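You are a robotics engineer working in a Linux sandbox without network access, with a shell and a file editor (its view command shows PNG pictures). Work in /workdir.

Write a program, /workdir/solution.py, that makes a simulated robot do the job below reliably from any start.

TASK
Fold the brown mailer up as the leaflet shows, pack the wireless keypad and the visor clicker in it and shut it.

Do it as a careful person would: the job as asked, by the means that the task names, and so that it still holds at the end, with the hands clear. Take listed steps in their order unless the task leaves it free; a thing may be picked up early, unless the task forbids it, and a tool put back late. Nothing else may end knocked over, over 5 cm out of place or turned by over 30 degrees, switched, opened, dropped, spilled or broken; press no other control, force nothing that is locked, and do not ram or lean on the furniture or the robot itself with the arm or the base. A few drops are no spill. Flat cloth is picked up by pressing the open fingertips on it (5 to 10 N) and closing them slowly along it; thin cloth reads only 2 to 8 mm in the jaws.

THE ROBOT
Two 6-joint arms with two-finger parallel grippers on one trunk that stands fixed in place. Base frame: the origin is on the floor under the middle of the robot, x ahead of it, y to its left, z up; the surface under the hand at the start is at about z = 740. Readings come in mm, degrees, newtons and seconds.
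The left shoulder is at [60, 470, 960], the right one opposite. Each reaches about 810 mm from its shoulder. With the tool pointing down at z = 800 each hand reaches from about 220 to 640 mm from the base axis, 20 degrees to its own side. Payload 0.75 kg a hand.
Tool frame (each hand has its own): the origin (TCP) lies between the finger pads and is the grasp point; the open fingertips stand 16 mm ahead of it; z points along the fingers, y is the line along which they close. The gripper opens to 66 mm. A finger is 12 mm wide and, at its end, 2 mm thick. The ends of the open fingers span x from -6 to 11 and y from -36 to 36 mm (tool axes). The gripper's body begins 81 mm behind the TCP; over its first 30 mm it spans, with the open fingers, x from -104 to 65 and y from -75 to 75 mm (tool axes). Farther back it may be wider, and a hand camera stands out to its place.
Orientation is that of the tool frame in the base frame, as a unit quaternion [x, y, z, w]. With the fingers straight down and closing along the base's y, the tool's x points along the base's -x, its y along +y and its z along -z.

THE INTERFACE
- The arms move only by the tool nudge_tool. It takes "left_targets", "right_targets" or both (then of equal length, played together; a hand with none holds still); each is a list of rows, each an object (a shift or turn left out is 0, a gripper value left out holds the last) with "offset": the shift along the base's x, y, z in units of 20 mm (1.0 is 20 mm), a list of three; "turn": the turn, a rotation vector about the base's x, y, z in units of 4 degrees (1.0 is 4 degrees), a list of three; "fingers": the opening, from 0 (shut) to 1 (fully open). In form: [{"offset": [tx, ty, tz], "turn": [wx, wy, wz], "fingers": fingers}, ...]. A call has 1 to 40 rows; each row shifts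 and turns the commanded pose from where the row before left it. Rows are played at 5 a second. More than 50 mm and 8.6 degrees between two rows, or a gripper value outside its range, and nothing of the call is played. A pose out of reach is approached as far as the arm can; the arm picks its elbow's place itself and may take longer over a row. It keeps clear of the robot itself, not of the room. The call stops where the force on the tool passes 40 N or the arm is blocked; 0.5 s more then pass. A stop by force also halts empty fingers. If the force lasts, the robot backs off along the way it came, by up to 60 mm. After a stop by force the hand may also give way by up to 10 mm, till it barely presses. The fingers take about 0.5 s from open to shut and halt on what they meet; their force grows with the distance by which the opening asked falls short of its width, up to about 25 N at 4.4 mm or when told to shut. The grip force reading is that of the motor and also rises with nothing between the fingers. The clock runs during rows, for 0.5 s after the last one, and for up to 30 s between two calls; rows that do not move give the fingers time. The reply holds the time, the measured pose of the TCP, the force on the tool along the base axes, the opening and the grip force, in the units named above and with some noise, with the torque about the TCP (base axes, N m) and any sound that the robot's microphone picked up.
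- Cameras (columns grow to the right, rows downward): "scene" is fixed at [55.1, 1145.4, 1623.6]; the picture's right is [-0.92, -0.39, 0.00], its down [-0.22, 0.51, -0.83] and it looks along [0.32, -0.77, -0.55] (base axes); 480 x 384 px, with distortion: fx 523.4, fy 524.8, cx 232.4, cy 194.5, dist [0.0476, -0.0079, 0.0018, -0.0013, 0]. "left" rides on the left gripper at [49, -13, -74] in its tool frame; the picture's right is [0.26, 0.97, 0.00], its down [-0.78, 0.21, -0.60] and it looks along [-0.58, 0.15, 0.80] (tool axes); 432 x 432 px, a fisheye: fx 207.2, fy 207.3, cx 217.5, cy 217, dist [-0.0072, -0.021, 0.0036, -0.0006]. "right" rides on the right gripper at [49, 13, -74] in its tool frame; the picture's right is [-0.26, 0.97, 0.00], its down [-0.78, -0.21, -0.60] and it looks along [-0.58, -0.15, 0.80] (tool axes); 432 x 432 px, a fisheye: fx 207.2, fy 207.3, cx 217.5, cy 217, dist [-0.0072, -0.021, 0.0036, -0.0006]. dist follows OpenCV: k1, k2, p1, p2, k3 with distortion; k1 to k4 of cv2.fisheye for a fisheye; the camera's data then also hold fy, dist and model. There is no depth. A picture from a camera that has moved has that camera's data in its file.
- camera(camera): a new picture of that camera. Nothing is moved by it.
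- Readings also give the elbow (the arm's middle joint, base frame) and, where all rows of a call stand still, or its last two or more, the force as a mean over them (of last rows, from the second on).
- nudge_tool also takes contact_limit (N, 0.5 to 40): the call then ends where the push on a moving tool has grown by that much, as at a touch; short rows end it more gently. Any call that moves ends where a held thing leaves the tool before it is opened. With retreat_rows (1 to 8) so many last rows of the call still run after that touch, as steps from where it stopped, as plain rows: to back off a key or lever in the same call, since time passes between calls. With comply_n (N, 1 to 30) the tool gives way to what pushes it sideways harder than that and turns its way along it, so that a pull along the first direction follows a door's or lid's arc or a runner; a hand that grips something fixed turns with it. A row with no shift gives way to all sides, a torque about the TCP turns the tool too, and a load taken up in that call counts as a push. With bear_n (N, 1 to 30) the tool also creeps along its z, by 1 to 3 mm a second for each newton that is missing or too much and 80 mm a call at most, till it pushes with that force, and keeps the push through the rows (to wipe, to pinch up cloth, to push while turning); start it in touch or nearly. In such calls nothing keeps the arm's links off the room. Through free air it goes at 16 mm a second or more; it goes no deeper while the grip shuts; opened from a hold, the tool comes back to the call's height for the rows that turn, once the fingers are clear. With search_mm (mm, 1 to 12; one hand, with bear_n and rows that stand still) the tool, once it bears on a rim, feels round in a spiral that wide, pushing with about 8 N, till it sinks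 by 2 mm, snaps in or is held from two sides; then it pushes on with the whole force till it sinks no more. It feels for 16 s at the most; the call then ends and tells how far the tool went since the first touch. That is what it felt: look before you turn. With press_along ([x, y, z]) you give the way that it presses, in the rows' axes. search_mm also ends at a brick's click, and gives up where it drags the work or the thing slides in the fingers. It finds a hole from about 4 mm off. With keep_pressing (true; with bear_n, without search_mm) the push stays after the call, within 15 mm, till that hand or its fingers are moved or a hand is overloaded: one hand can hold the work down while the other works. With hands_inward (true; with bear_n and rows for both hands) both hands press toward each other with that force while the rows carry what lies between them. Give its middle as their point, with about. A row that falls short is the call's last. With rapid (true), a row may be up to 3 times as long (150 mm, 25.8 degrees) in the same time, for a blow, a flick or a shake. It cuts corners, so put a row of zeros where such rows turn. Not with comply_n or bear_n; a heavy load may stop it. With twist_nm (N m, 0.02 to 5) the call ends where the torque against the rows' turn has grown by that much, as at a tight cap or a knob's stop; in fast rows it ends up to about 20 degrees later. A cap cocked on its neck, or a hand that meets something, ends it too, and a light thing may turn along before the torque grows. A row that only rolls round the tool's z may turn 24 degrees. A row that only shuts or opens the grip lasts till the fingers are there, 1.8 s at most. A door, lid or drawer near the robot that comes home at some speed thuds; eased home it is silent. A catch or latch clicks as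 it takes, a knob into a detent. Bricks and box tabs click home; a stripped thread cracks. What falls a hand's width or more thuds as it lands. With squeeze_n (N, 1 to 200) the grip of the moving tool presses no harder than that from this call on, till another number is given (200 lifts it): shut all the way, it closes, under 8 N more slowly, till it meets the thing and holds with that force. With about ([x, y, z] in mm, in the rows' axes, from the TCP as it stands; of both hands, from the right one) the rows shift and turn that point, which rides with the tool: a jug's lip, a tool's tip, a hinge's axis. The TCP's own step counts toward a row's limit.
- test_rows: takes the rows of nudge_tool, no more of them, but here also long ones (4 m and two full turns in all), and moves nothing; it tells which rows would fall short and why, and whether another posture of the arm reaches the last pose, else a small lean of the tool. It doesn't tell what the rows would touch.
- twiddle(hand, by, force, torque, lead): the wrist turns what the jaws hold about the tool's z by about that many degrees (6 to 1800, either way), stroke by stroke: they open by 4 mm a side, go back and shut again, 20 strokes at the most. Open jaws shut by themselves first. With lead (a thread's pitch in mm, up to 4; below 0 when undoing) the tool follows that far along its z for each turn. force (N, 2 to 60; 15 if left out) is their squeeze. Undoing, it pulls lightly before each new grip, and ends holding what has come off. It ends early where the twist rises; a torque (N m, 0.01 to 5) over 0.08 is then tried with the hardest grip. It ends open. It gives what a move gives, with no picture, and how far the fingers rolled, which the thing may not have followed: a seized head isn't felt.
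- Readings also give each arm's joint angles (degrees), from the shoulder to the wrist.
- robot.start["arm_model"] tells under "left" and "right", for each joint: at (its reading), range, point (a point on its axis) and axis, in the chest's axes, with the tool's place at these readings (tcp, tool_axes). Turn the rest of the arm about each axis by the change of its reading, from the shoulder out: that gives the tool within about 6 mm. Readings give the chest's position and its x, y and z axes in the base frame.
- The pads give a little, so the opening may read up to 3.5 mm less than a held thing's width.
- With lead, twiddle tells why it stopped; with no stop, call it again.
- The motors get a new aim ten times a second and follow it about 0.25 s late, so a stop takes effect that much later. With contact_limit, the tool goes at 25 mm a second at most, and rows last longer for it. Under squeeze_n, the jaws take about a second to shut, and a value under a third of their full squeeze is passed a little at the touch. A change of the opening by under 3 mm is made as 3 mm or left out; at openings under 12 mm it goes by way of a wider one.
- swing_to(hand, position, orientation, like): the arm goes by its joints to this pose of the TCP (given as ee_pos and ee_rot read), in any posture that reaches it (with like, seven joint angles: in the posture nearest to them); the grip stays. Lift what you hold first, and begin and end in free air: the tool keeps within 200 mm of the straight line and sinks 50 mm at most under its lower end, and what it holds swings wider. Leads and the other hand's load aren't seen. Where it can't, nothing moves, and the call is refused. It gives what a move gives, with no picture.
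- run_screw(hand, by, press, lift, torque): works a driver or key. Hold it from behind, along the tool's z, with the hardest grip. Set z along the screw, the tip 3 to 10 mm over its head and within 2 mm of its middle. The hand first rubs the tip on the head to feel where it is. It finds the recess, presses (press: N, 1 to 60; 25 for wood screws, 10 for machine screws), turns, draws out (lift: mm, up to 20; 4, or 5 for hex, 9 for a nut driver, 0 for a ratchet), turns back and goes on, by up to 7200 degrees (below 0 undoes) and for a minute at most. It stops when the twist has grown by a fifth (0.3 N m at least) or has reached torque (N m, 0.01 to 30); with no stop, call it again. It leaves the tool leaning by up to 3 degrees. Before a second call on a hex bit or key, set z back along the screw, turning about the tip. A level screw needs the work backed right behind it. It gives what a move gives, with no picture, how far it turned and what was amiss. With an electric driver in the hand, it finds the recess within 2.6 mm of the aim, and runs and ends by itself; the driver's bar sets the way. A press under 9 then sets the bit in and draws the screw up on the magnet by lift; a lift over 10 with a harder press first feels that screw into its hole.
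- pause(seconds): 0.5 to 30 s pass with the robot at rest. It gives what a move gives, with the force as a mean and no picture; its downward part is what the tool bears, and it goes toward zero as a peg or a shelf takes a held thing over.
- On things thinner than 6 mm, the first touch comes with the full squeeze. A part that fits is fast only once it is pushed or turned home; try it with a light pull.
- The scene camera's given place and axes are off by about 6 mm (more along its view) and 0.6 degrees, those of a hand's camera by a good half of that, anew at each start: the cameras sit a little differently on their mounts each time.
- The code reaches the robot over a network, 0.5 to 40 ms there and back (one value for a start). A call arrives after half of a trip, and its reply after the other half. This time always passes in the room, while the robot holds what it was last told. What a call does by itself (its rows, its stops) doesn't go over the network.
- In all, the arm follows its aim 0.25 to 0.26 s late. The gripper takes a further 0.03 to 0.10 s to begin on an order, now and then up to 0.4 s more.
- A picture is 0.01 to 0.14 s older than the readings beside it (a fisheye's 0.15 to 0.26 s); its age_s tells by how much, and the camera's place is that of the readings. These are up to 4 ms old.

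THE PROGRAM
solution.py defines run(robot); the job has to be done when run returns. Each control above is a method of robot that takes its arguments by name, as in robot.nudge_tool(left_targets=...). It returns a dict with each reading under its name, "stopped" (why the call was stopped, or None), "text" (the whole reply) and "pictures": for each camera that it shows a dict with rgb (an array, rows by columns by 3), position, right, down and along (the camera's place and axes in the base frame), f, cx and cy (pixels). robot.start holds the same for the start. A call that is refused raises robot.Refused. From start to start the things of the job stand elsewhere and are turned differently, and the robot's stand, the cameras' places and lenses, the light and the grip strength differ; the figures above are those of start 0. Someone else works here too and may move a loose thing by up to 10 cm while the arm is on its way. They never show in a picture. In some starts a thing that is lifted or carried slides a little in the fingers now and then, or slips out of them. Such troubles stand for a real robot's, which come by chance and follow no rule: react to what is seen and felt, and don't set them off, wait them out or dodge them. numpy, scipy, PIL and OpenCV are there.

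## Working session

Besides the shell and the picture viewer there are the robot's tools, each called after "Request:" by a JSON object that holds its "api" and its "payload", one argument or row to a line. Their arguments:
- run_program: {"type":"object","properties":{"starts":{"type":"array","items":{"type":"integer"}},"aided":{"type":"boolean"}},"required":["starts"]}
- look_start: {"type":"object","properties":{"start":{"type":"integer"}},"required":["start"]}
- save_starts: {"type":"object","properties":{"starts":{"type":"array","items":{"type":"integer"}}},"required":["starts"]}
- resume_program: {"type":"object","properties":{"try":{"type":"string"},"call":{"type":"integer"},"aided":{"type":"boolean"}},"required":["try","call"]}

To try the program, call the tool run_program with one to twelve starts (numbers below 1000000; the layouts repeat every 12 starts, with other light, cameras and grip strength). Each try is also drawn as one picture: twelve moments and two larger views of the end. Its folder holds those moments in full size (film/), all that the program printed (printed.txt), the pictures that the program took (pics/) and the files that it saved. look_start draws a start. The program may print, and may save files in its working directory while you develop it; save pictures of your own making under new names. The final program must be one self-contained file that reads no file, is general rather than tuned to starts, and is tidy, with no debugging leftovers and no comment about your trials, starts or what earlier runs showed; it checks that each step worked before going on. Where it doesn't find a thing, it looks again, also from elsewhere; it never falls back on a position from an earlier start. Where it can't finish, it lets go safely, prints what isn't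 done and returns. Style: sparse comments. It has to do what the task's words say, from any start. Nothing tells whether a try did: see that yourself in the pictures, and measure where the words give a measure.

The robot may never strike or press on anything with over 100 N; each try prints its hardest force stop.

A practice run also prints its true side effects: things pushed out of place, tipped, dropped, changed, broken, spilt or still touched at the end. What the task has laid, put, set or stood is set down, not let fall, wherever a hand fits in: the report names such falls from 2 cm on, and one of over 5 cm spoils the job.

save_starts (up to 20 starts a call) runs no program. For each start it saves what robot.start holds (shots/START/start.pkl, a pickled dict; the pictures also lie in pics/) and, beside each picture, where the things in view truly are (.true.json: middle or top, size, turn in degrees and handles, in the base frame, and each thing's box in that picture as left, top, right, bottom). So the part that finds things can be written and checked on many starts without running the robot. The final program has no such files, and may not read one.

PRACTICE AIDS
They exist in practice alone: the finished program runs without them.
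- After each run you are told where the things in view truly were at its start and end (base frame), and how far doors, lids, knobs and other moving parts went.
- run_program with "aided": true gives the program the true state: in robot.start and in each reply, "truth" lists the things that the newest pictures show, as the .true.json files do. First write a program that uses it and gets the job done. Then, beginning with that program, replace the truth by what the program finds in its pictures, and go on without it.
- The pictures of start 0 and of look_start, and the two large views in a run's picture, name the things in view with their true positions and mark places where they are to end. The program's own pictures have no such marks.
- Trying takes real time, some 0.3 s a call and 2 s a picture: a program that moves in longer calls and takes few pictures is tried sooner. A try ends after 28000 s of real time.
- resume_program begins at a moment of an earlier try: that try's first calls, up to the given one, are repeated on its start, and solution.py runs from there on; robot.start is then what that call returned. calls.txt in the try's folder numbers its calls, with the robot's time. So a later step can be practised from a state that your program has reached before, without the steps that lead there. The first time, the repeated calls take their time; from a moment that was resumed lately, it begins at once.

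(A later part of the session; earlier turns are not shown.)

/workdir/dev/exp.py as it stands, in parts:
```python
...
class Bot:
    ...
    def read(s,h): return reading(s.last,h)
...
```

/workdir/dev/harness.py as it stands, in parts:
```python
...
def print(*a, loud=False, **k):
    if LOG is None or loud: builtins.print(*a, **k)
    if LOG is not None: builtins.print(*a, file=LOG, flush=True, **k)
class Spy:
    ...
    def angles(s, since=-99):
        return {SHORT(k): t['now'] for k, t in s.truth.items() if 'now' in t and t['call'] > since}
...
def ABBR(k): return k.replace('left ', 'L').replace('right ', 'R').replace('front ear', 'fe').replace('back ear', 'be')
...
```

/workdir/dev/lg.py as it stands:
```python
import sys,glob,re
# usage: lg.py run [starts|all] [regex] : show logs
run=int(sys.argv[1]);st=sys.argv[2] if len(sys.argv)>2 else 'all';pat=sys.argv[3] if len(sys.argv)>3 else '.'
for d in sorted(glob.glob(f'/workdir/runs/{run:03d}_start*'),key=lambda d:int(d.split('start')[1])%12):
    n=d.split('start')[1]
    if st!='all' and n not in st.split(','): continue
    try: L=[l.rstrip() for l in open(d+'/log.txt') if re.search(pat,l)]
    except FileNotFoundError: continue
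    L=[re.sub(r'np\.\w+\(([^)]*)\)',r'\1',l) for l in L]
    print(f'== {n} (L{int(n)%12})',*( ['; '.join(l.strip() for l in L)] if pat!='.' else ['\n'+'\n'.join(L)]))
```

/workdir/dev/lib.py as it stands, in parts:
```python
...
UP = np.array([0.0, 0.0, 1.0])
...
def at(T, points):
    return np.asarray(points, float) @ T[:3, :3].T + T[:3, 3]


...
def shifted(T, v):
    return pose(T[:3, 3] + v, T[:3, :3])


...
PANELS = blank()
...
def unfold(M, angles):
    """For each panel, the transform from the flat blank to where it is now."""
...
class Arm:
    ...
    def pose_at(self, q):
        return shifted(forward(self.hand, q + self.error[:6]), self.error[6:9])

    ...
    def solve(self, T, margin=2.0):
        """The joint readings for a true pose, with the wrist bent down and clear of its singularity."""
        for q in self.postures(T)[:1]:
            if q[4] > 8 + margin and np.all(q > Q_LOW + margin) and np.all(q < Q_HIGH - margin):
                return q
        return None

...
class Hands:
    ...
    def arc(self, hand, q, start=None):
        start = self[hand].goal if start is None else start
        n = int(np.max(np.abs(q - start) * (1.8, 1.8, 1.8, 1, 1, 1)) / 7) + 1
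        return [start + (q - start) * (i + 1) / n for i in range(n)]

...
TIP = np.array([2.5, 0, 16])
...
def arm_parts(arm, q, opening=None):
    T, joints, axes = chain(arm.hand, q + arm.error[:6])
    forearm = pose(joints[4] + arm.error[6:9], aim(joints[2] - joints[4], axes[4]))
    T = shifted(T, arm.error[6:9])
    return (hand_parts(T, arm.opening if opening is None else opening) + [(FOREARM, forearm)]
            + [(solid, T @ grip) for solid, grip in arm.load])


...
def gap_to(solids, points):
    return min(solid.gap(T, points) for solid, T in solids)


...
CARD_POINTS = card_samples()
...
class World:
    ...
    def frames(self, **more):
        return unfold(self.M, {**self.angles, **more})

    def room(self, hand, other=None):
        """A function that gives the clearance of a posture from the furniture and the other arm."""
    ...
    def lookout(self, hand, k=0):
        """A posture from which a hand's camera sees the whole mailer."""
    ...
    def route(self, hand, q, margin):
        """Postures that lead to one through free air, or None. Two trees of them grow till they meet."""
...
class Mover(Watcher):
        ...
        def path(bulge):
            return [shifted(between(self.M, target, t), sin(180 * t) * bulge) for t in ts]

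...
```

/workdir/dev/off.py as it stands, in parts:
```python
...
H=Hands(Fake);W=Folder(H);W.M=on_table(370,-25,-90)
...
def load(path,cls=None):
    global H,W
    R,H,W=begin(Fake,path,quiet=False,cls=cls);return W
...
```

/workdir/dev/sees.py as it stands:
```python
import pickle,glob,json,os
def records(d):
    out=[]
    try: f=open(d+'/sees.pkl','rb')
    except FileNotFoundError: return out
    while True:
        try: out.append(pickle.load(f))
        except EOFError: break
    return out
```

```bash
cd /workdir; ls runs | sed 's/_start.*//' | uniq | tr '\n' ' '; grep -l "wing" runs/0[3-6]*/log.txt runs/0[3-6]*/printed.txt 2>/dev/null | head -50 | tr '\n' ' '
```

```text
002 003 005 006 007 008 009 010 011 012 013 014 015 016 017 018 019 020 021 022 023 024 025 026 027 028 029 030 031 032 033 034 035 036 037 038 039 040 041 042 043 044 045 046 047 048 049 050 051 052 053 054 055 056 057 058 059 060 061 062 063 064 065 066 runs/054_start0/log.txt runs/054_start7/log.txt runs/055_start12/log.txt runs/055_start13/log.txt runs/055_start15/log.txt runs/055_start16/log.txt runs/055_start17/log.txt runs/055_start18/log.txt runs/055_start19/log.txt runs/055_start21/log.txt runs/055_start22/log.txt runs/055_start23/log.txt runs/066_start72/log.txt runs/066_start73/log.txt runs/066_start74/log.txt runs/066_start75/log.txt runs/066_start76/log.txt runs/066_start77/log.txt runs/066_start78/log.txt runs/066_start79/log.txt runs/066_start80/log.txt runs/066_start81/log.txt runs/066_start82/log.txt runs/066_start83/log.txt runs/041_start55/printed.txt runs/044_start55/printed.txt runs/046_start55/printed.txt runs/047_start55/printed.txt runs/048_start55/printed.txt runs/049_start55/printed.txt runs/050_start55/printed.txt runs/051_start55/printed.txt runs/052_start55/printed.txt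 runs/056_start12/printed.txt runs/057_start12/printed.txt runs/058_start12/printed.txt runs/059_start12/printed.txt runs/060_start12/printed.txt runs/061_start12/printed.txt runs/062_start12/printed.txt runs/064_start12/printed.txt runs/065_start12/printed.txt 
```

```bash
cd /workdir; cat dev/vis.py | head -50; cat dev/off.py | head -60; cat > /tmp/a.py <<'E'
import sys; sys.path.insert(0,'/workdir/dev')
from vis import *
for s in (73,76,77,72,81,83):
    print(s)
    recs=records(f'066_start{s}') if 'records' in globals() else None
    on=False
    for r in recs:
        if r['tag']=='wing': on=True
        if on and r['tag'] in('wing','tuck','hold_box','twisted','shut'):
            q,w,err=r['arms']['left']
            class A: hand='left'; error=err; opening=w; load=[]
            parts=arm_parts(A,q,w); fr=unfold(r['trueM'],r['stale'])
            P=at(fr['left wing'],CARD_POINTS['left wing'])
            print('  ',r['n'],r['tag'],r['true'].get('left wing'),[round(float(gap_to([p],P))) for p in parts])
        if r['tag']=='shut': break
E
timeout 200 python3 /tmp/a.py
```

```text
import sys;sys.path.insert(0,'/workdir/dev')
exec(open('/workdir/dev/lib.py').read())
from sees import *
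from PIL import Image,ImageDraw
import time
np.set_printoptions(precision=1, suppress=True, linewidth=200)
def ABBR(k): return k.replace('left ', 'L').replace('right ', 'R').replace('front ear', 'fe').replace('back ear', 'be')
FILES={}
def files(d):
    if d not in FILES:
        calls=[int(l.split()[0]) for l in open(d+'/calls.txt') if l.split()[-1]=='camera']
        fs=sorted([f[:-4] for f in glob.glob(d+'/pics/*.png') if not f.split('/')[-1].startswith('000')],key=lambda f:int(f.split('/')[-1].split('_')[0]))
        FILES[d]=dict(zip(calls[::-1],fs[::-1]))
    return FILES[d]
def view_of(d,cam,n,T):
    f=files(d).get(n)
    if f is None or not f.endswith(cam): return None
    p=json.load(open(f+'.json'));p['rgb']=np.array(Image.open(f+'.png').convert('RGB'));v=View(p);v.T=T;v.camera=cam;v.n=n;return v
def views_of(d,r): return [v for v in (view_of(d,*x) for x in r['views']) if v is not None]
def draw(v,frames,col=(0,255,0),im=None,k=1):
    im=im or Image.fromarray(v.rgb).resize((v.rgb.shape[1]*k,v.rgb.shape[0]*k),Image.BICUBIC);D=ImageDraw.Draw(im)
    if frames:
        idx=np.arange(len(RIM_PANEL));P=rim_now(frames,idx,np.zeros(len(idx)));eye=v.T[:3,3];far=norm(P-eye,axis=1)
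        t,_=cast(frames,eye,unit(P-eye),-1.0)
        for x,y in ((v.project(P)[t>far-4]+.5)*k-.5): D.point((x,y),fill=col)
    return im
def sheet(ims,cols=4,size=400,name='a'):
    S=Image.new('RGB',(size*cols,size*((len(ims)+cols-1)//cols)))
    for k,(i,t) in enumerate(ims):
        i=i.resize((size,size*i.height//i.width),Image.BICUBIC) if i.width!=size else i.copy();ImageDraw.Draw(i).text((3,3),t,fill=(255,255,0));S.paste(i,(size*(k%cols),size*(k//cols)))
    S.save(f'/workdir/v/{name}.png')
import sys;sys.path.insert(0,'/workdir/dev')
exec(open('/workdir/dev/lib.py').read());exec(open('/workdir/dev/harness.py').read())
class Fake:
    start=pickle.load(open('/workdir/shots/55/start.pkl','rb'));Refused=Exception
H=Hands(Fake);W=Folder(H);W.M=on_table(370,-25,-90)
for h in HANDS: H[h].goal=PARK.copy()
def put(h,T,opening=0):
    H[h].goal=H[h].solve(W.placed(T),3);H[h].opening=opening;assert H[h].goal is not None
def detail(h,steps,opening=0,touch=()):
    room=W.room(h)
    for T,st in steps:
        q=H[h].solve(W.placed(T),3)
        if q is None: print(st,'unreachable',H[h].postures(W.placed(T))[:1]);continue
        P=arm_parts(H[h],q,opening);F=W.frames(**st)
        g={n:(gap_to(P[:2],at(F[n],CARD_POINTS[n])),gap_to(P[2:],at(F[n],CARD_POINTS[n]))) for n in PANELS}
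        print({ABBR(k):round(v) for k,v in st.items()},'room %.0f'%room(P),'q',q.round(),' '.join(f'{ABBR(n)}:{a:.0f}/{b:.0f}' for n,(a,b) in g.items() if min(a,b)<14))
def rank(h,options,plan,opening=0,touch=(),n=8):
    room=W.room(h);r=sorted([(W.rate(h,plan(o),opening,touch,room),i,o) for i,o in enumerate(options)],key=lambda t:(-t[0],t[1]))
    print(h,' '.join(f'{o}:{g:.0f}' for g,i,o in r[:n]));return r[0][2]
from itertools import product
from scipy.optimize import differential_evolution as de
W.M=on_table(378,-25,-90)
def hold_pose(x,y,t,hd,ro,z=3.): return tip_against(np.array([x,y,z]),-UP,lean(t,hd,ro))
def design(bounds,make,holder='left',it=20,pop=8,cost=lambda v:0,cap=16):
    """make(v) -> (holder pose, holder touch, [(steps, opening, touch)...])"""
    h=OTHER[holder]
    def score(v,show=False):
        T,ht,strokes=make(v);H[h].goal=PARK;g=30
        if T is not None:
            states=[(T,st) for steps,_,_ in strokes for _,st in steps]
            g=W.rate(holder,states,0,ht)
            if show: detail(holder,[states[0],states[-1]])
            if g<-50: return 100
            put(holder,T)
        else: H[holder].goal=PARK
        for steps,w,touch in strokes:
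            g=min(g,W.rate(h,steps,w,touch))
            if show: detail(h,steps,w)
        return -max(min(g,cap+.1*(g-cap)),-90)+cost(v)
    r=de(score,bounds,maxiter=it,popsize=pop,seed=1,polish=False,tol=0);print('best',r.x.round(),round(-r.fun,1));score(r.x,True);return r.x
def load(path,cls=None):
    global H,W
    R,H,W=begin(Fake,path,quiet=False,cls=cls);return W
def here(h,opening=None):
    detail(h,[(W.planned(H[h].target),{})],H[h].opening if opening is None else opening)
73
76
77
72
81
83
```

```bash
cd /workdir; cat dev/sees.py; cat dev/vt.py; cat > /tmp/a.py <<'E'
import sys; sys.path.insert(0,'/workdir/dev')
from vis import *
for s in (73,76,77,72,81,83):
    print(s)
    recs=records(f'/workdir/runs/066_start{s}')
    on=False
    for r in recs:
        if r['tag']=='wing': on=True
        if on and r['tag'] in('wing','tuck','hold_box','twisted','shut'):
            q,w,err=r['arms']['left']
            class A: hand='left'; error=err; opening=w; load=[]
            parts=arm_parts(A,q,w); fr=unfold(r['trueM'],r['stale'])
            P=at(fr['left wing'],CARD_POINTS['left wing'])
            print('  ',r['n'],r['tag'],r['true'].get('left wing'),[round(float(gap_to([p],P))) for p in parts])
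        if r['tag']=='shut': break
E
timeout 200 python3 /tmp/a.py
```

```text
import pickle,glob,json,os
def records(d):
    out=[]
    try: f=open(d+'/sees.pkl','rb')
    except FileNotFoundError: return out
    while True:
        try: out.append(pickle.load(f))
        except EOFError: break
    return out
# offline tracker test: vt.py glob [tagregex]
exec(open('/workdir/dev/vis.py').read())
import re
def world(d):
    f=sorted(glob.glob(d+'/m/*.pkl'),key=lambda f:int(f.split('/')[-1][:-4]))[-1];C=pickle.load(open(f,'rb'))
    return C['world']['table'],[(ROUND_LEAFLET,C['obstacles']['leaflet'])]
def vec(M,a): return np.array([*M[:2,3],heading(M[:,0])]+[a.get(n,0.) for n in CREASES])
def prepare(d,r,table,things):
    V=views_of(d,r)
    for v in V: weigh(v,table,things)
    return V
def spreads(free): return np.array([5,5,2.5]+[18. if n in free else 3. for n in CREASES])
if __name__=='__main__':
  for d in sorted(glob.glob('runs/'+sys.argv[1])):
    table,things=world(d);print('==',d)
    for r in records(d):
        if r['free']==() or not re.search(sys.argv[2] if len(sys.argv)>2 else '.',r['tag']): continue
        t=time.time();V=prepare(d,r,table,things);t1=time.time();prior=vec(r['M'],r['angles']);x,share=fit_mailer(V,prior,spreads(r['free']))
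        true=vec(r['trueM'],{**r['stale'],**r['true']});e=x-true
        bad={ABBR(n):f"{x[3+k]:.0f}/{true[3+k]:.0f}" for k,n in enumerate(CREASES) if n in r['true'] and abs(e[3+k])>5}
        print(r['n'],r['tag'],e[:3],f'{share:.2f}',bad or '',f'{t1-t:.1f} {time.time()-t1:.1f}s')
73
   1421 wing 140.4 [3, 3, 30, 30, 30, 30, 30]
   1432 wing None [30, 30, 30, 30, 30, 30, 30]
   1455 hold_box None [30, 30, 27, 30, 20, 21, 30]
   1465 twisted None [30, 30, 27, 30, 18, 18, 30]
   1475 tuck 82.1 [30, 30, 27, 30, 19, 19, 30]
   1482 wing None [30, 30, 26, 30, 24, 24, 30]
   1493 wing 82.1 [30, 30, 27, 30, 20, 21, 30]
   1501 shut 80.1 [30, 30, 30, 30, 30, 30, 30]
76
   861 wing 140.0 [3, 3, 30, 30, 30, 30, 30]
   872 wing None [30, 30, 30, 30, 30, 30, 30]
   890 hold_box None [30, 30, 27, 30, 23, 23, 30]
   901 twisted None [30, 30, 26, 30, 21, 21, 30]
   911 tuck 83.8 [30, 30, 27, 30, 21, 21, 30]
   922 wing None [30, 30, 27, 30, 25, 26, 30]
   933 wing 83.7 [30, 30, 27, 30, 23, 24, 30]
   940 shut 78.6 [30, 30, 30, 30, 30, 30, 30]
77
   1077 wing 136.4 [3, 3, 30, 30, 30, 30, 30]
   1088 wing None [30, 30, 30, 30, 30, 30, 30]
   1106 hold_box 82.3 [30, 30, 26, 30, 23, 23, 30]
   1119 twisted None [30, 30, 26, 30, 20, 21, 30]
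   1129 tuck 82.2 [30, 30, 26, 30, 20, 20, 30]
   1139 wing None [30, 30, 26, 30, 24, 24, 30]
   1150 wing 82.2 [30, 30, 26, 30, 23, 23, 30]
   1157 shut 74.6 [30, 30, 30, 30, 30, 30, 30]
72
   1148 wing 144.0 [4, 2, 30, 30, 30, 30, 30]
   1159 wing None [30, 30, 30, 30, 30, 30, 30]
   1175 hold_box 86.2 [30, 30, 30, 30, 30, 25, 30]
   1186 twisted 86.1 [30, 30, 30, 30, 28, 21, 30]
   1196 tuck 86.1 [30, 30, 30, 30, 29, 22, 30]
   1208 wing None [30, 30, 30, 30, 30, 26, 30]
   1219 wing 86.1 [30, 30, 30, 30, 30, 23, 30]
   1227 shut 86.1 [30, 30, 30, 30, 30, 30, 30]
81
   1027 wing 145.8 [1, 1, 30, 30, 30, 30, 30]
   1038 wing None [30, 30, 30, 30, 30, 30, 30]
   1060 hold_box 87.9 [30, 30, 26, 30, 22, 23, 30]
   1072 twisted 87.9 [30, 30, 26, 30, 21, 22, 30]
   1082 tuck 87.9 [30, 30, 26, 30, 21, 22, 30]
   1092 wing None [30, 30, 25, 30, 24, 25, 30]
   1103 wing 87.8 [30, 30, 26, 30, 22, 23, 30]
   1110 shut 87.8 [30, 30, 30, 30, 30, 30, 30]
83
   1103 wing 140.0 [3, 2, 30, 30, 30, 30, 30]
   1114 wing 84.0 [30, 30, 30, 30, 30, 30, 30]
   1136 hold_box 83.9 [30, 30, 30, 30, 30, 24, 30]
   1147 twisted None [30, 30, 30, 30, 30, 23, 30]
   1157 tuck 83.9 [30, 30, 30, 30, 30, 22, 30]
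   1166 wing None [30, 30, 30, 30, 30, 26, 30]
   1177 wing 83.8 [30, 30, 30, 30, 30, 24, 30]
   1184 shut 83.8 [30, 30, 30, 30, 30, 30, 30]
```

```bash
cd /workdir; cat dev/dry.py; cat > /tmp/a.py <<'E'
exec(open('/workdir/dev/off.py').read())
for s,n in ((76,933),(77,1150),(73,1493),(81,1103)):
    W=load(f'/workdir/runs/066_start{s}/m/{n}.pkl'); H=W.hands; a=H['left']
    print(s, {k:round(v) for k,v in W.angles.items() if 'wing' in k or k in('lid','tuck')})
    a.goal=a.solve(shifted(a.target,25*UP)); q=W.lookout('left'); r=W.route('left',q,14) or W.route('left',q,7)
    fr=W.frames()
    for A,B in zip([a.goal]+r,r):
        print(' seg')
        for p in H.arc('left',B,A):
            parts=arm_parts(a,p); print('   ',at(inv(W.M)@a.pose_at(p),TIP).round(),{ABBR(k):[round(float(gap_to([x],at(fr[k],CARD_POINTS[k])))) for x in parts] for k in ('left wing','tuck')})
E
timeout 200 python3 /tmp/a.py 2>&1 | cut -c1-150 | head -70
```

```text
# dry run with perfect kinematics: python3 dev/dry.py RUN START [first last] [-r]
import sys;sys.path.insert(0,'/workdir/dev')
exec(open('/workdir/dev/lib.py').read());exec(open('/workdir/dev/harness.py').read())
import glob
class Bot:
    Refused=type('Refused',(Exception,),{})
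    def __init__(s,C): s.T={h:forward(h,PARK) for h in HANDS};s.w={h:66. for h in HANDS};s.t=0;s.n=0;s.pics=0;s.thick=0;s.start=s.reply()
    def reply(s):
        r={'time':s.t,'text':'','stopped':None};s.n+=1
        for h in HANDS:
            q=postures(h,s.T[h])
            if not q: builtins.print('   !! commanded out of reach',h,s.T[h][:3,3]);q=[s.q[h]]
            s.__dict__.setdefault('q',{})[h]=q[0]
            r.update({h+'_ee_pos':s.T[h][:3,3],h+'_ee_rot':Rotation.from_matrix(s.T[h][:3,:3]).as_quat(),h+'_joint angles':np.insert(q[0],2,0),h+'_grip_width':max(s.w[h],s.thick),h+'_ft_force':[0,0,0]})
        return r
    def nudge_tool(s,**k):
        for h in HANDS:
            for row in k.get(h+'_targets',[]):
                assert norm(row.get('offset',0))*20<=50 and norm(row.get('turn',0))*4<=8.6 and 0<=row.get('fingers',0)<=1,row
                s.T[h]=pose(s.T[h][:3,3]+20*np.array(row.get('offset',(0,0,0))),turn(4*np.array(row.get('turn',(0,0,0))))@s.T[h][:3,:3]);s.w[h]=66*row.get('fingers',s.w[h]/66)
        s.t+=.5+.2*max(len(k.get(h+'_targets',[])) for h in HANDS);return s.reply()
    def swing_to(s,hand,position,orientation,like): s.T[hand]=pose(position,Rotation.from_quat(orientation).as_matrix());return s.reply()
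    def pause(s,seconds): s.t+=seconds;return s.reply()
Arm.lead=lambda s,q,way: forward(s.hand,q)
Hands.touch=lambda s,*a,**k: True
_grip=Hands.grip
def grip(s,hand,o,**k):
    c=sys._getframe(1).f_code.co_name;loc=sys._getframe(1).f_locals;w=_grip(s,hand,o,**k)
    if o==0 and c in('pick','carry'): s[hand].width=w=ITEMS[loc['name']][0][0]-1.5
    if o==0 and c=='move_to': w=9
    if c=='seat_side': s.clicks+=2
    return w
Hands.grip=grip
_move=Hands.move
def move(s,hand,*a,**k):
    w=s[hand].width;_move(s,hand,*a,**k)
    if sys._getframe(1).f_code.co_name=='pick': s[hand].width=w
Hands.move=move
def look(s,c): s.robot.pics+=1;return None
Hands.look=look
weigh=lambda *a: None
fit_mailer=lambda views,prior,spread: (prior,.8)
def find_item(name,views,around=None,radius=150,raised=0.):
    if raised:
        x,y=W.fake.setdefault(name,[(PACKING[name][0],8),(PACKING[name][0],-25)] if name=='clicker' else [(6,20),(6,27)]).pop(0) if W.fake.get(name,1) else (6,27)
        return np.r_[at(W.M,(x,y,0))[:2],0]
    T=W.obstacles[name][1];return np.r_[T[:2,3],heading(T[:,0])]
class Dry(Job):
    fake={}
    def snap(s,*a): pass
    def failed(s,e): print('   ^',[f.name for f in traceback.extract_tb(e.__traceback__)][1:])
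    def see_blank(s): s.hands.robot.pics+=4
    def hook(s,crease,way,*a):
        super().hook(crease,way,*a);s.angles[s.named({(0,1):'back',(0,-1):'front',(1,0):'right outer'}[tuple(way[:2])])]={1:8,-1:25,0:20}[way[1]]
def dry(run,start,first=1,last=99,recover=False,tweak=None):
    global W,H,R
    f=min(glob.glob(f'/workdir/runs/{run:03d}_start{start}/m/*.pkl'),key=lambda f:int(f.split('/')[-1][:-4]));C=pickle.load(open(f,'rb'))
    R=Bot(C);H=Hands(R);W=Dry(H);W.fake={};W.M,W.table=C['world']['M'],C['world']['table'];W.obstacles={k:(BLOCKS.get(k,ROUND_LEAFLET),T) for k,T in C['obstacles'].items()}
    for g in sorted(glob.glob(os.path.dirname(f)+'/*.pkl'),key=lambda f:int(f.split('/')[-1][:-4]))[1:3]:
        for k,T in pickle.load(open(g,'rb'))['obstacles'].items(): W.obstacles.setdefault(k,(BLOCKS.get(k),T))
    for h in HANDS: H[h].error=C['arms'][h]['error'];H[h].goal=H[h].q
    for k,step in enumerate(W.steps()):
        if first<=k<=last:
            if tweak: tweak(k)
            t=time.process_time();ok=W.attempt(*step);print(f'-- {k} {step[0]} ok={ok} t={R.t:.0f} calls={R.n} pics={R.pics} cpu={time.process_time()-t:.1f}')
            if not ok: break
            if recover: W.recover()
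if __name__=='__main__':
    for st in sys.argv[2].split(','): print('=====',st);dry(int(sys.argv[1]),st,recover='-r' in sys.argv)
/workdir
76 {'lid': -1, 'tuck': 66, 'left wing': 86, 'right wing': 87}
Traceback (most recent call last):
  File "/tmp/a.py", line 7, in <module>
    for A,B in zip([a.goal]+r,r):
                   ~~~~~~~~^~
TypeError: can only concatenate list (not "NoneType") to list
```

```bash
cd /workdir; cat > /tmp/a.py <<'E'
exec(open('/workdir/dev/off.py').read())
for s,n in ((76,933),(77,1150),(81,1103)):
    W=load(f'/workdir/runs/066_start{s}/m/{n}.pkl'); H=W.hands; a=H['left']
    print(s, {k:round(v) for k,v in W.angles.items() if 'wing' in k or k in('lid','tuck')})
    fr=W.frames()
    def show(p):
        parts=arm_parts(a,p); g={ABBR(k):min(round(float(gap_to([x],at(fr[k],CARD_POINTS[k])))) for x in parts) for k in PANELS}
        print('   ',at(inv(W.M)@a.pose_at(p),TIP).round(),round(W.room('left')(parts)),{k:v for k,v in g.items() if v<20})
    show(a.goal)
    a.goal=a.solve(shifted(a.target,25*UP)); show(a.goal); q=W.lookout('left'); show(q)
    for m in (14,7,1):
        r=W.route('left',q,m); print(m, r and len(r))
        if r: break
    if not r: continue
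    for A,B in zip([a.goal]+r,r):
        print(' seg')
        for p in H.arc('left',B,A): show(p)
E
timeout 200 python3 /tmp/a.py 2>&1 | cut -c1-150 | head -70
```

```text
/workdir
76 {'lid': -1, 'tuck': 66, 'left wing': 86, 'right wing': 87}
    [ 38. -19.   6.] 7 {'floor': 2, 'front': 4, 'back': 17, 'lid': 11, 'Lfe': 11, 'Louter': 13, 'Ltop': 13, 'Linner': 19}
    [ 38. -19.  31.] 17 {'front': 10, 'lid': 11, 'tuck': 18, 'Lwing': 19}
    [-226.  -42.  212.] 30 {}
14 None
7 None
1 4
 seg
    [ 29. -24.  37.] 19 {'front': 9, 'lid': 16, 'tuck': 16}
    [ 19. -29.  42.] 19 {'front': 7, 'tuck': 13, 'Lwing': 17}
    [  9. -34.  47.] 20 {'front': 7, 'tuck': 11, 'Lwing': 10}
    [ -2. -40.  52.] 22 {'front': 5, 'tuck': 12, 'Lwing': 3}
 seg
    [  8. -51.  66.] 15 {'front': 5, 'tuck': 7, 'Lwing': 17}
    [ 17. -62.  80.] 29 {'front': 13, 'tuck': 11}
 seg
    [  6. -66.  94.] 30 {'tuck': 13}
    [ -6. -71. 107.] 30 {'tuck': 16}
    [-18. -76. 120.] 30 {}
    [-31. -81. 131.] 30 {}
 seg
    [-42. -75. 135.] 30 {}
    [-53. -68. 139.] 30 {}
    [-63. -63. 142.] 30 {}
    [-74. -58. 146.] 30 {}
    [-85. -54. 150.] 30 {}
    [-95. -50. 154.] 30 {}
    [-106.  -47.  157.] 30 {}
    [-116.  -44.  161.] 30 {}
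    [-126.  -41.  165.] 30 {}
    [-136.  -40.  169.] 30 {}
    [-145.  -38.  172.] 30 {}
    [-155.  -37.  176.] 30 {}
    [-164.  -37.  180.] 30 {}
    [-173.  -36.  184.] 30 {}
    [-181.  -36.  188.] 30 {}
    [-189.  -37.  192.] 30 {}
    [-197.  -37.  196.] 30 {}
    [-205.  -38.  200.] 30 {}
    [-212.  -39.  204.] 30 {}
    [-219.  -41.  208.] 30 {}
    [-226.  -42.  212.] 30 {}
/workdir
77 {'lid': -3, 'tuck': 66, 'left wing': 80, 'right wing': 84}
    [ 36. -17.   6.] 6 {'floor': 4, 'front': 5, 'back': 16, 'lid': 8, 'Lfe': 12, 'Louter': 9, 'Ltop': 9, 'Linner': 15, 'Lwing': 19}
    [ 36. -17.  31.] 16 {'front': 11, 'lid': 8, 'tuck': 16, 'Lwing': 16}
    [-226.  -42.  212.] 30 {}
14 None
7 None
1 3
 seg
    [ 27. -22.  37.] 18 {'front': 10, 'lid': 13, 'tuck': 14}
    [ 17. -27.  43.] 20 {'front': 9, 'lid': 18, 'tuck': 12, 'Lwing': 16}
    [  7. -33.  48.] 21 {'front': 8, 'tuck': 13, 'Lwing': 11}
    [ -4. -38.  53.] 24 {'front': 6, 'tuck': 11, 'Lwing': 3}
 seg
    [ -7. -50.  68.] 17 {'front': 7, 'tuck': 6, 'Lwing': 9}
    [-11. -61.  82.] 30 {'front': 14, 'tuck': 8, 'Lwing': 14}
    [-16. -72.  96.] 30 {'tuck': 16, 'Lwing': 18}
    [-21. -83. 109.] 30 {}
 seg
    [-33. -75. 114.] 30 {'tuck': 18}
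    [-45. -68. 120.] 30 {}
    [-56. -62. 125.] 30 {}
    [-68. -56. 130.] 30 {}
    [-80. -51. 135.] 30 {}
    [-91. -47. 141.] 30 {}
    [-102.  -44.  146.] 30 {}
    [-114.  -41.  151.] 30 {}
```

```bash
cd /workdir; python3 dev/lg.py 66 80 | sed -n '/MARK 7 /,$p' | cut -c1-170 | head -40; python3 dev/lg.py 66 80 | sed -n '1,/MARK 1 /p' | cut -c1-170 | grep -v '^item'; python3 dev/lg.py 66 all 'hook z|lift:' | sed 's/| saw[^;]*;/;/g; s/box=[-0-9,]*//g; s/[LR]*\(be\|fe\|wing\|inner\|top\)=[-0-9]*//g; s/lid=[-0-9]*//g; s/  */ /g; s/lift: //g' | cut -c1-900
```

```text
MARK 7 call 845 t 1310 cpu 52
[862] move_to: box=342,-7,-91 Rinner=86 Rtop=93 | saw  0.73
MARK 8 call 862 t 1343 cpu 53
item clicker [471.1 490.5  -8.5] [0.95, 0.69]
[885] put_in:  | saw  0.68
[898] see_inside: box=337,-7,-90 front=89 | saw  0.70
item clicker [344.3  23.6 180.1] [0.93, 0.73]
  packed clicker -28.28916823202503 10.098617644284104
[910] see_inside:  | saw  0.68 OFF Rinner=99/86
item clicker [ 306.    23.6 -177.1] [0.86, 0.91]
  packed clicker -27.95872506447518 -28.3478835584105
MARK 9 call 911 t 1410 cpu 56
item keypad [ 268.2 -188.9   30.2] [0.68, 0.38]
item keypad [ 268.3 -188.3   29.5] [0.57, 0.46]
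item keypad [ 571.6  411.9 -179.3] [0.43, 0.48]
Trying to pack the keypad: the keypad is not to be seen
   ^ at 944 ['pack', 'put_in', 'pick', 'whereabouts']
[947] failed:  | r tip [567.5  97.3 326.2] aim [567.5 101.6 328.2] F [1.4 6.3 2.3] w 65.5
[950] recover:  | saw  0.77
[958] recover:  | saw  0.74 OFF Rinner=100/86
[962] see_inside:  | saw  0.73 OFF Rinner=101/86
item keypad [318.6  68.6  89.4] [0.42, 0.47]
[967] see_inside:  | saw  0.65 OFF Rinner=101/86 Louter=97/90 front=95/89
item keypad [294.6  66.2  88.5] [0.45, 0.43]
[972] see_inside:  | saw  0.68 OFF Rinner=101/86
item keypad [294.2 -68.9  96.6] [0.43, 0.47]
[977] see_inside:  | saw  0.69 OFF Rinner=102/86
item keypad [294.5  67.2  84.5] [0.41, 0.46]
item keypad [ 268.4 -188.2   29.7] [0.56, 0.43]
item keypad [ 572.1  415.5 -177.9] [0.5, 0.42]
Trying to pack the keypad: the keypad is not to be seen
   ^ at 1007 ['pack', 'put_in', 'whereabouts']
[1010] failed:  | r tip [566.8  91.7 328.2] aim [568.   95.3 328.2] F [1.6 6.7 2.7] w 65.5
[1013] recover:  | saw  0.78
[1021] recover:  | saw  0.74 OFF Rinner=103/86
[1025] see_inside:  | saw  0.75 OFF Rinner=103/86
item keypad [318.8  68.2  90.7] [0.42, 0.47]
[1030] see_inside:  | saw  0.65 OFF Rinner=103/86 Louter=97/90 front=95/89
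item keypad [293.6  66.7  88.2] [0.42, 0.45]
[1035] see_inside:  | saw  0.69 OFF Rinner=103/86
== 80 (L8) 
/workdir/runs/066_start80
calibrated [ 322.3  230.9 -110.3] 0.27 26
MARK 0 call 71 t 127 cpu 15
spot [386. -10.] -91.0
blank [322.6 231.1] -110.3 scene 274 0.94
aside keypad (266, -188, 30) (0, 0, 0)
blank [322.5 231.1] -110.3 scene 270 0.92
slide [-125.    0.    3.] [125.   0.   3.] (0, 0)
  slid [array([-1.6,  2.1, -0.5]), array([ 0.5, -2.8, -0.1])]
blank [378.6   4.9] -94.0 scene 293 0.96
slide [-125.    0.    3.] [125.   0.   3.] (0, 0)
  slid [array([ 0.4,  0.4, -0.4]), array([ 1.7, -2.4, -0.2])]
blank [386.   -9.8] -91.3 scene 277 0.91
[192] make_room: box=387,-12,-92 Ltop=1 Rtop=1 | saw  0.79
MARK 1 call 192 t 315 cpu 27
== 72 (L0) hook z 4.0 in -1.4 up -17.2 6.0; [277] back=5 ; hook z 2.2 in 0.7 up -2.5 6.0; [329] front=27 ; hook z 1.7 in -0.9 up -2.5 6.0; [477] Router=12 ; hook z 1.5 in 0.3 up -3.1 6.0; [718] Louter=1 ; hook z 1.5 in -6.0 up -10.8 6.0; [738] Louter=0 ; hook z 1.3 in 0.4 up -2.2 6.0; [758] Louter=1 ; hook z 1.2 in 0.4 up -3.4 6.0; [807] Louter=1 ; hook z 1.2 in 0.8 up -3.6 6.0; [826] ; hook z 1.4 in 1.0 up -4.5 6.0; [844] back=88 Louter=4 ; hook z 1.4 in -2.6 up -7.2 6.0; [896] Louter=6 | saw Louter=10 0.73
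== 73 (L1) hook z -0.6 in -1.2 up -14.0 6.0; [448] back=5 ; hook z -0.7 in -2.4 up -4.2 6.0; [540] back=8 front=1 ; hook z -1.2 in -0.6 up -3.4 6.0; [642] front=24 ; hook z -0.2 in -0.8 up -3.3 6.0; [803] Router=1 ; hook z -0.7 in -0.5 up -3.3 6.0; [823] Router=0 ; hook z -0.5 in -0.7 up -2.3 6.0; [841] Router=11 ; hook z 6.0 in -6.0 up -9.5 6.0; [1106] ; hook z -4.0 in -0.3 up -3.6 0.0; [1127] Louter=3 ; hook z -4.0 in -5.1 up -10.0 0.0; [1149] front=89 Louter=5 | saw Louter=6 0.67
== 74 (L2) hook z 4.2 in -2.1 up -3.3 6.0; [258] back=8 ; hook z 0.2 in -0.4 up 0.5 6.0; [320] front=25 ; hook z 0.3 in -0.4 up -3.8 6.0; [499] Router=1 ; hook z 0.3 in -0.3 up -3.6 6.0; [518] Router=11 ; hook z -4.0 in -1.6 up -4.7 0.0; [707] front=89 Louter=3 ; hook z -4.0 in -5.7 up -10.4 0.0; [729] Louter=5 | saw Louter=5 0.68
== 75 (L3) hook z 0.5 in -0.1 up -1.0 6.0; [234] back=6 ; hook z 0.6 in -1.2 up -0.9 6.0; [289] front=23 ; hook z 0.4 in -1.7 up -5.6 6.0; [482] ; hook z 0.2 in -1.8 up -4.4 6.0; [502] Router=9 ; hook z -4.0 in -0.6 up -2.7 0.0; [668] back=88 front=89 Louter=10 | saw Louter=11 0.68
== 76 (L4) hook z 1.2 in -0.0 up -1.1 6.0; [223] back=6 front=1 ; hook z 0.6 in -1.3 up -3.8 6.0; [287] front=24 ; hook z 1.7 in 0.4 up -2.5 6.0; [434] Router=12 ; hook z 0.8 in -0.9 up -3.6 6.0; [611] back=90 Louter=11 | saw Louter=10 0.77
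== 77 (L5) hook z 0.7 in -1.4 up -2.2 6.0; [219] back=7 ; hook z -1.1 in -1.2 up 0.5 6.0; [281] front=22 ; hook z 0.5 in -0.2 up -4.2 6.0; [419] Router=1 ; hook z 0.4 in -0.2 up -3.7 6.0; [438] ; hook z 0.3 in -0.0 up -2.2 6.0; [455] Router=0 ; hook z 0.3 in -0.6 up -4.0 6.0; [505] Router=1 ; hook z 0.5 in -0.2 up -3.6 6.0; [521] Router=10 ; hook z 1.1 in -0.9 up -4.7 6.0; [677] ; hook z 1.0 in -1.1 up -4.0 6.0; [693] ; hook z 0.9 in -0.9 up -3.7 6.0; [709] ; hook z 0.8 in -1.6 up -5.2 6.0; [759] front=89 Louter=6 | saw Louter=7 0.78
== 78 (L6) hook z 0.2 in -1.6 up -2.3 6.0; [223] back=7 ; hook z -0.6 in 0.8 up -1.2 6.0; [286] front=25 ; hook z 0.3 in -0.3 up -2.8 6.0; [438] Router=12 | saw Router=12 0.73
== 79 (L7) hook z 1.3 in -1.6 up -1.8 6.0; [243] back=7 ; hook z 0.8 in 0.0 up 1.1 6.0; [396] front=25 ; hook z 1.4 in -0.7 up -2.1 6.0; [541] Router=1 ; hook z 1.5 in -0.8 up -2.3 6.0; [557] Router=12 | saw Router=11 0.69
== 80 (L8) hook z 2.6 in -1.8 up -3.5 6.0; [223] back=7 ; hook z 0.1 in 0.5 up -1.0 6.0; [282] front=24 ; hook z -4.0 in -0.7 up -2.8 0.0; [429] Router=9 ; hook z 0.4 in -0.8 up -5.1 6.0; [616] Louter=1 ; hook z 0.4 in -1.0 up -5.1 6.0; [633] ; hook z 0.5 in -0.9 up -4.5 6.0; [650] Louter=0 ; hook z 0.5 in -0.8 up -5.3 6.0; [698] Louter=4 ; hook z 0.5 in -3.5 up -7.8 6.0; [715] Louter=8 | saw Louter=11 0.78
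== 81 (L9) hook z -1.2 in -0.2 up 0.2 6.0; [184] back=8 ; hook z 0.6 in -2.3 up -5.2 6.0; [244] front=24 ; hook z -0.5 in -1.8 up -4.4 6.0; [406] Router=12 ; hook z -0.5 in -1.0 up -3.5 6.0; [569] Louter=1 ; hook z -0.4 in -0.5 up -2.9 6.0; [585] ; hook z -0.4 in -0.8 up -3.6 6.0; [605] ; hook z -0.6 in -0.6 up -4.1 6.0; [659] front=89 Louter=0 ; hook z -0.4 in -0.3 up -3.9 6.0; [679] ; hook z -0.6 in -0.9 up -4.3 6.0; [697] ; hook z -0.7 in -1.3 up -5.1 6.0; [749] Louter=4 ; hook z -0.6 in -3.6 up -9.1 6.0; [770] Louter=10 | saw Louter=12 0.77
== 82 (L10) hook z -0.4 in -1.6 up -1.3 6.0; [280] back=8 ; hook z -1.1 in 0.7 up 1.7 6.0; [385] front=24 ; hook z -0.2 in -0.4 up -3.9 6.0; [533] Router=1 ; hook z -0.6 in -0.1 up -5.4 6.0; [553] Router=0 ; hook z -0.5 in -0.3 up -3.5 6.0; [570] Router=10 ; hook z -4.0 in -1.2 up -5.2 0.0; [740] Louter=8 | saw Louter=8 0.70
== 83 (L11) hook z 1.2 in -1.1 up -2.6 6.0; [221] back=6 ; hook z -0.7 in -0.7 up -3.8 6.0; [275] front=24 ; hook z 0.5 in -0.2 up -3.1 6.0; [436] Router=11 ; hook z 1.5 in 0.4 up -1.7 6.0; [616] ; hook z 1.2 in 1.1 up -1.1 6.0; [631] Louter=1 ; hook z 1.0 in 1.5 up -0.9 6.0; [651] back=89 Louter=13 | saw Louter=11 0.79
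```

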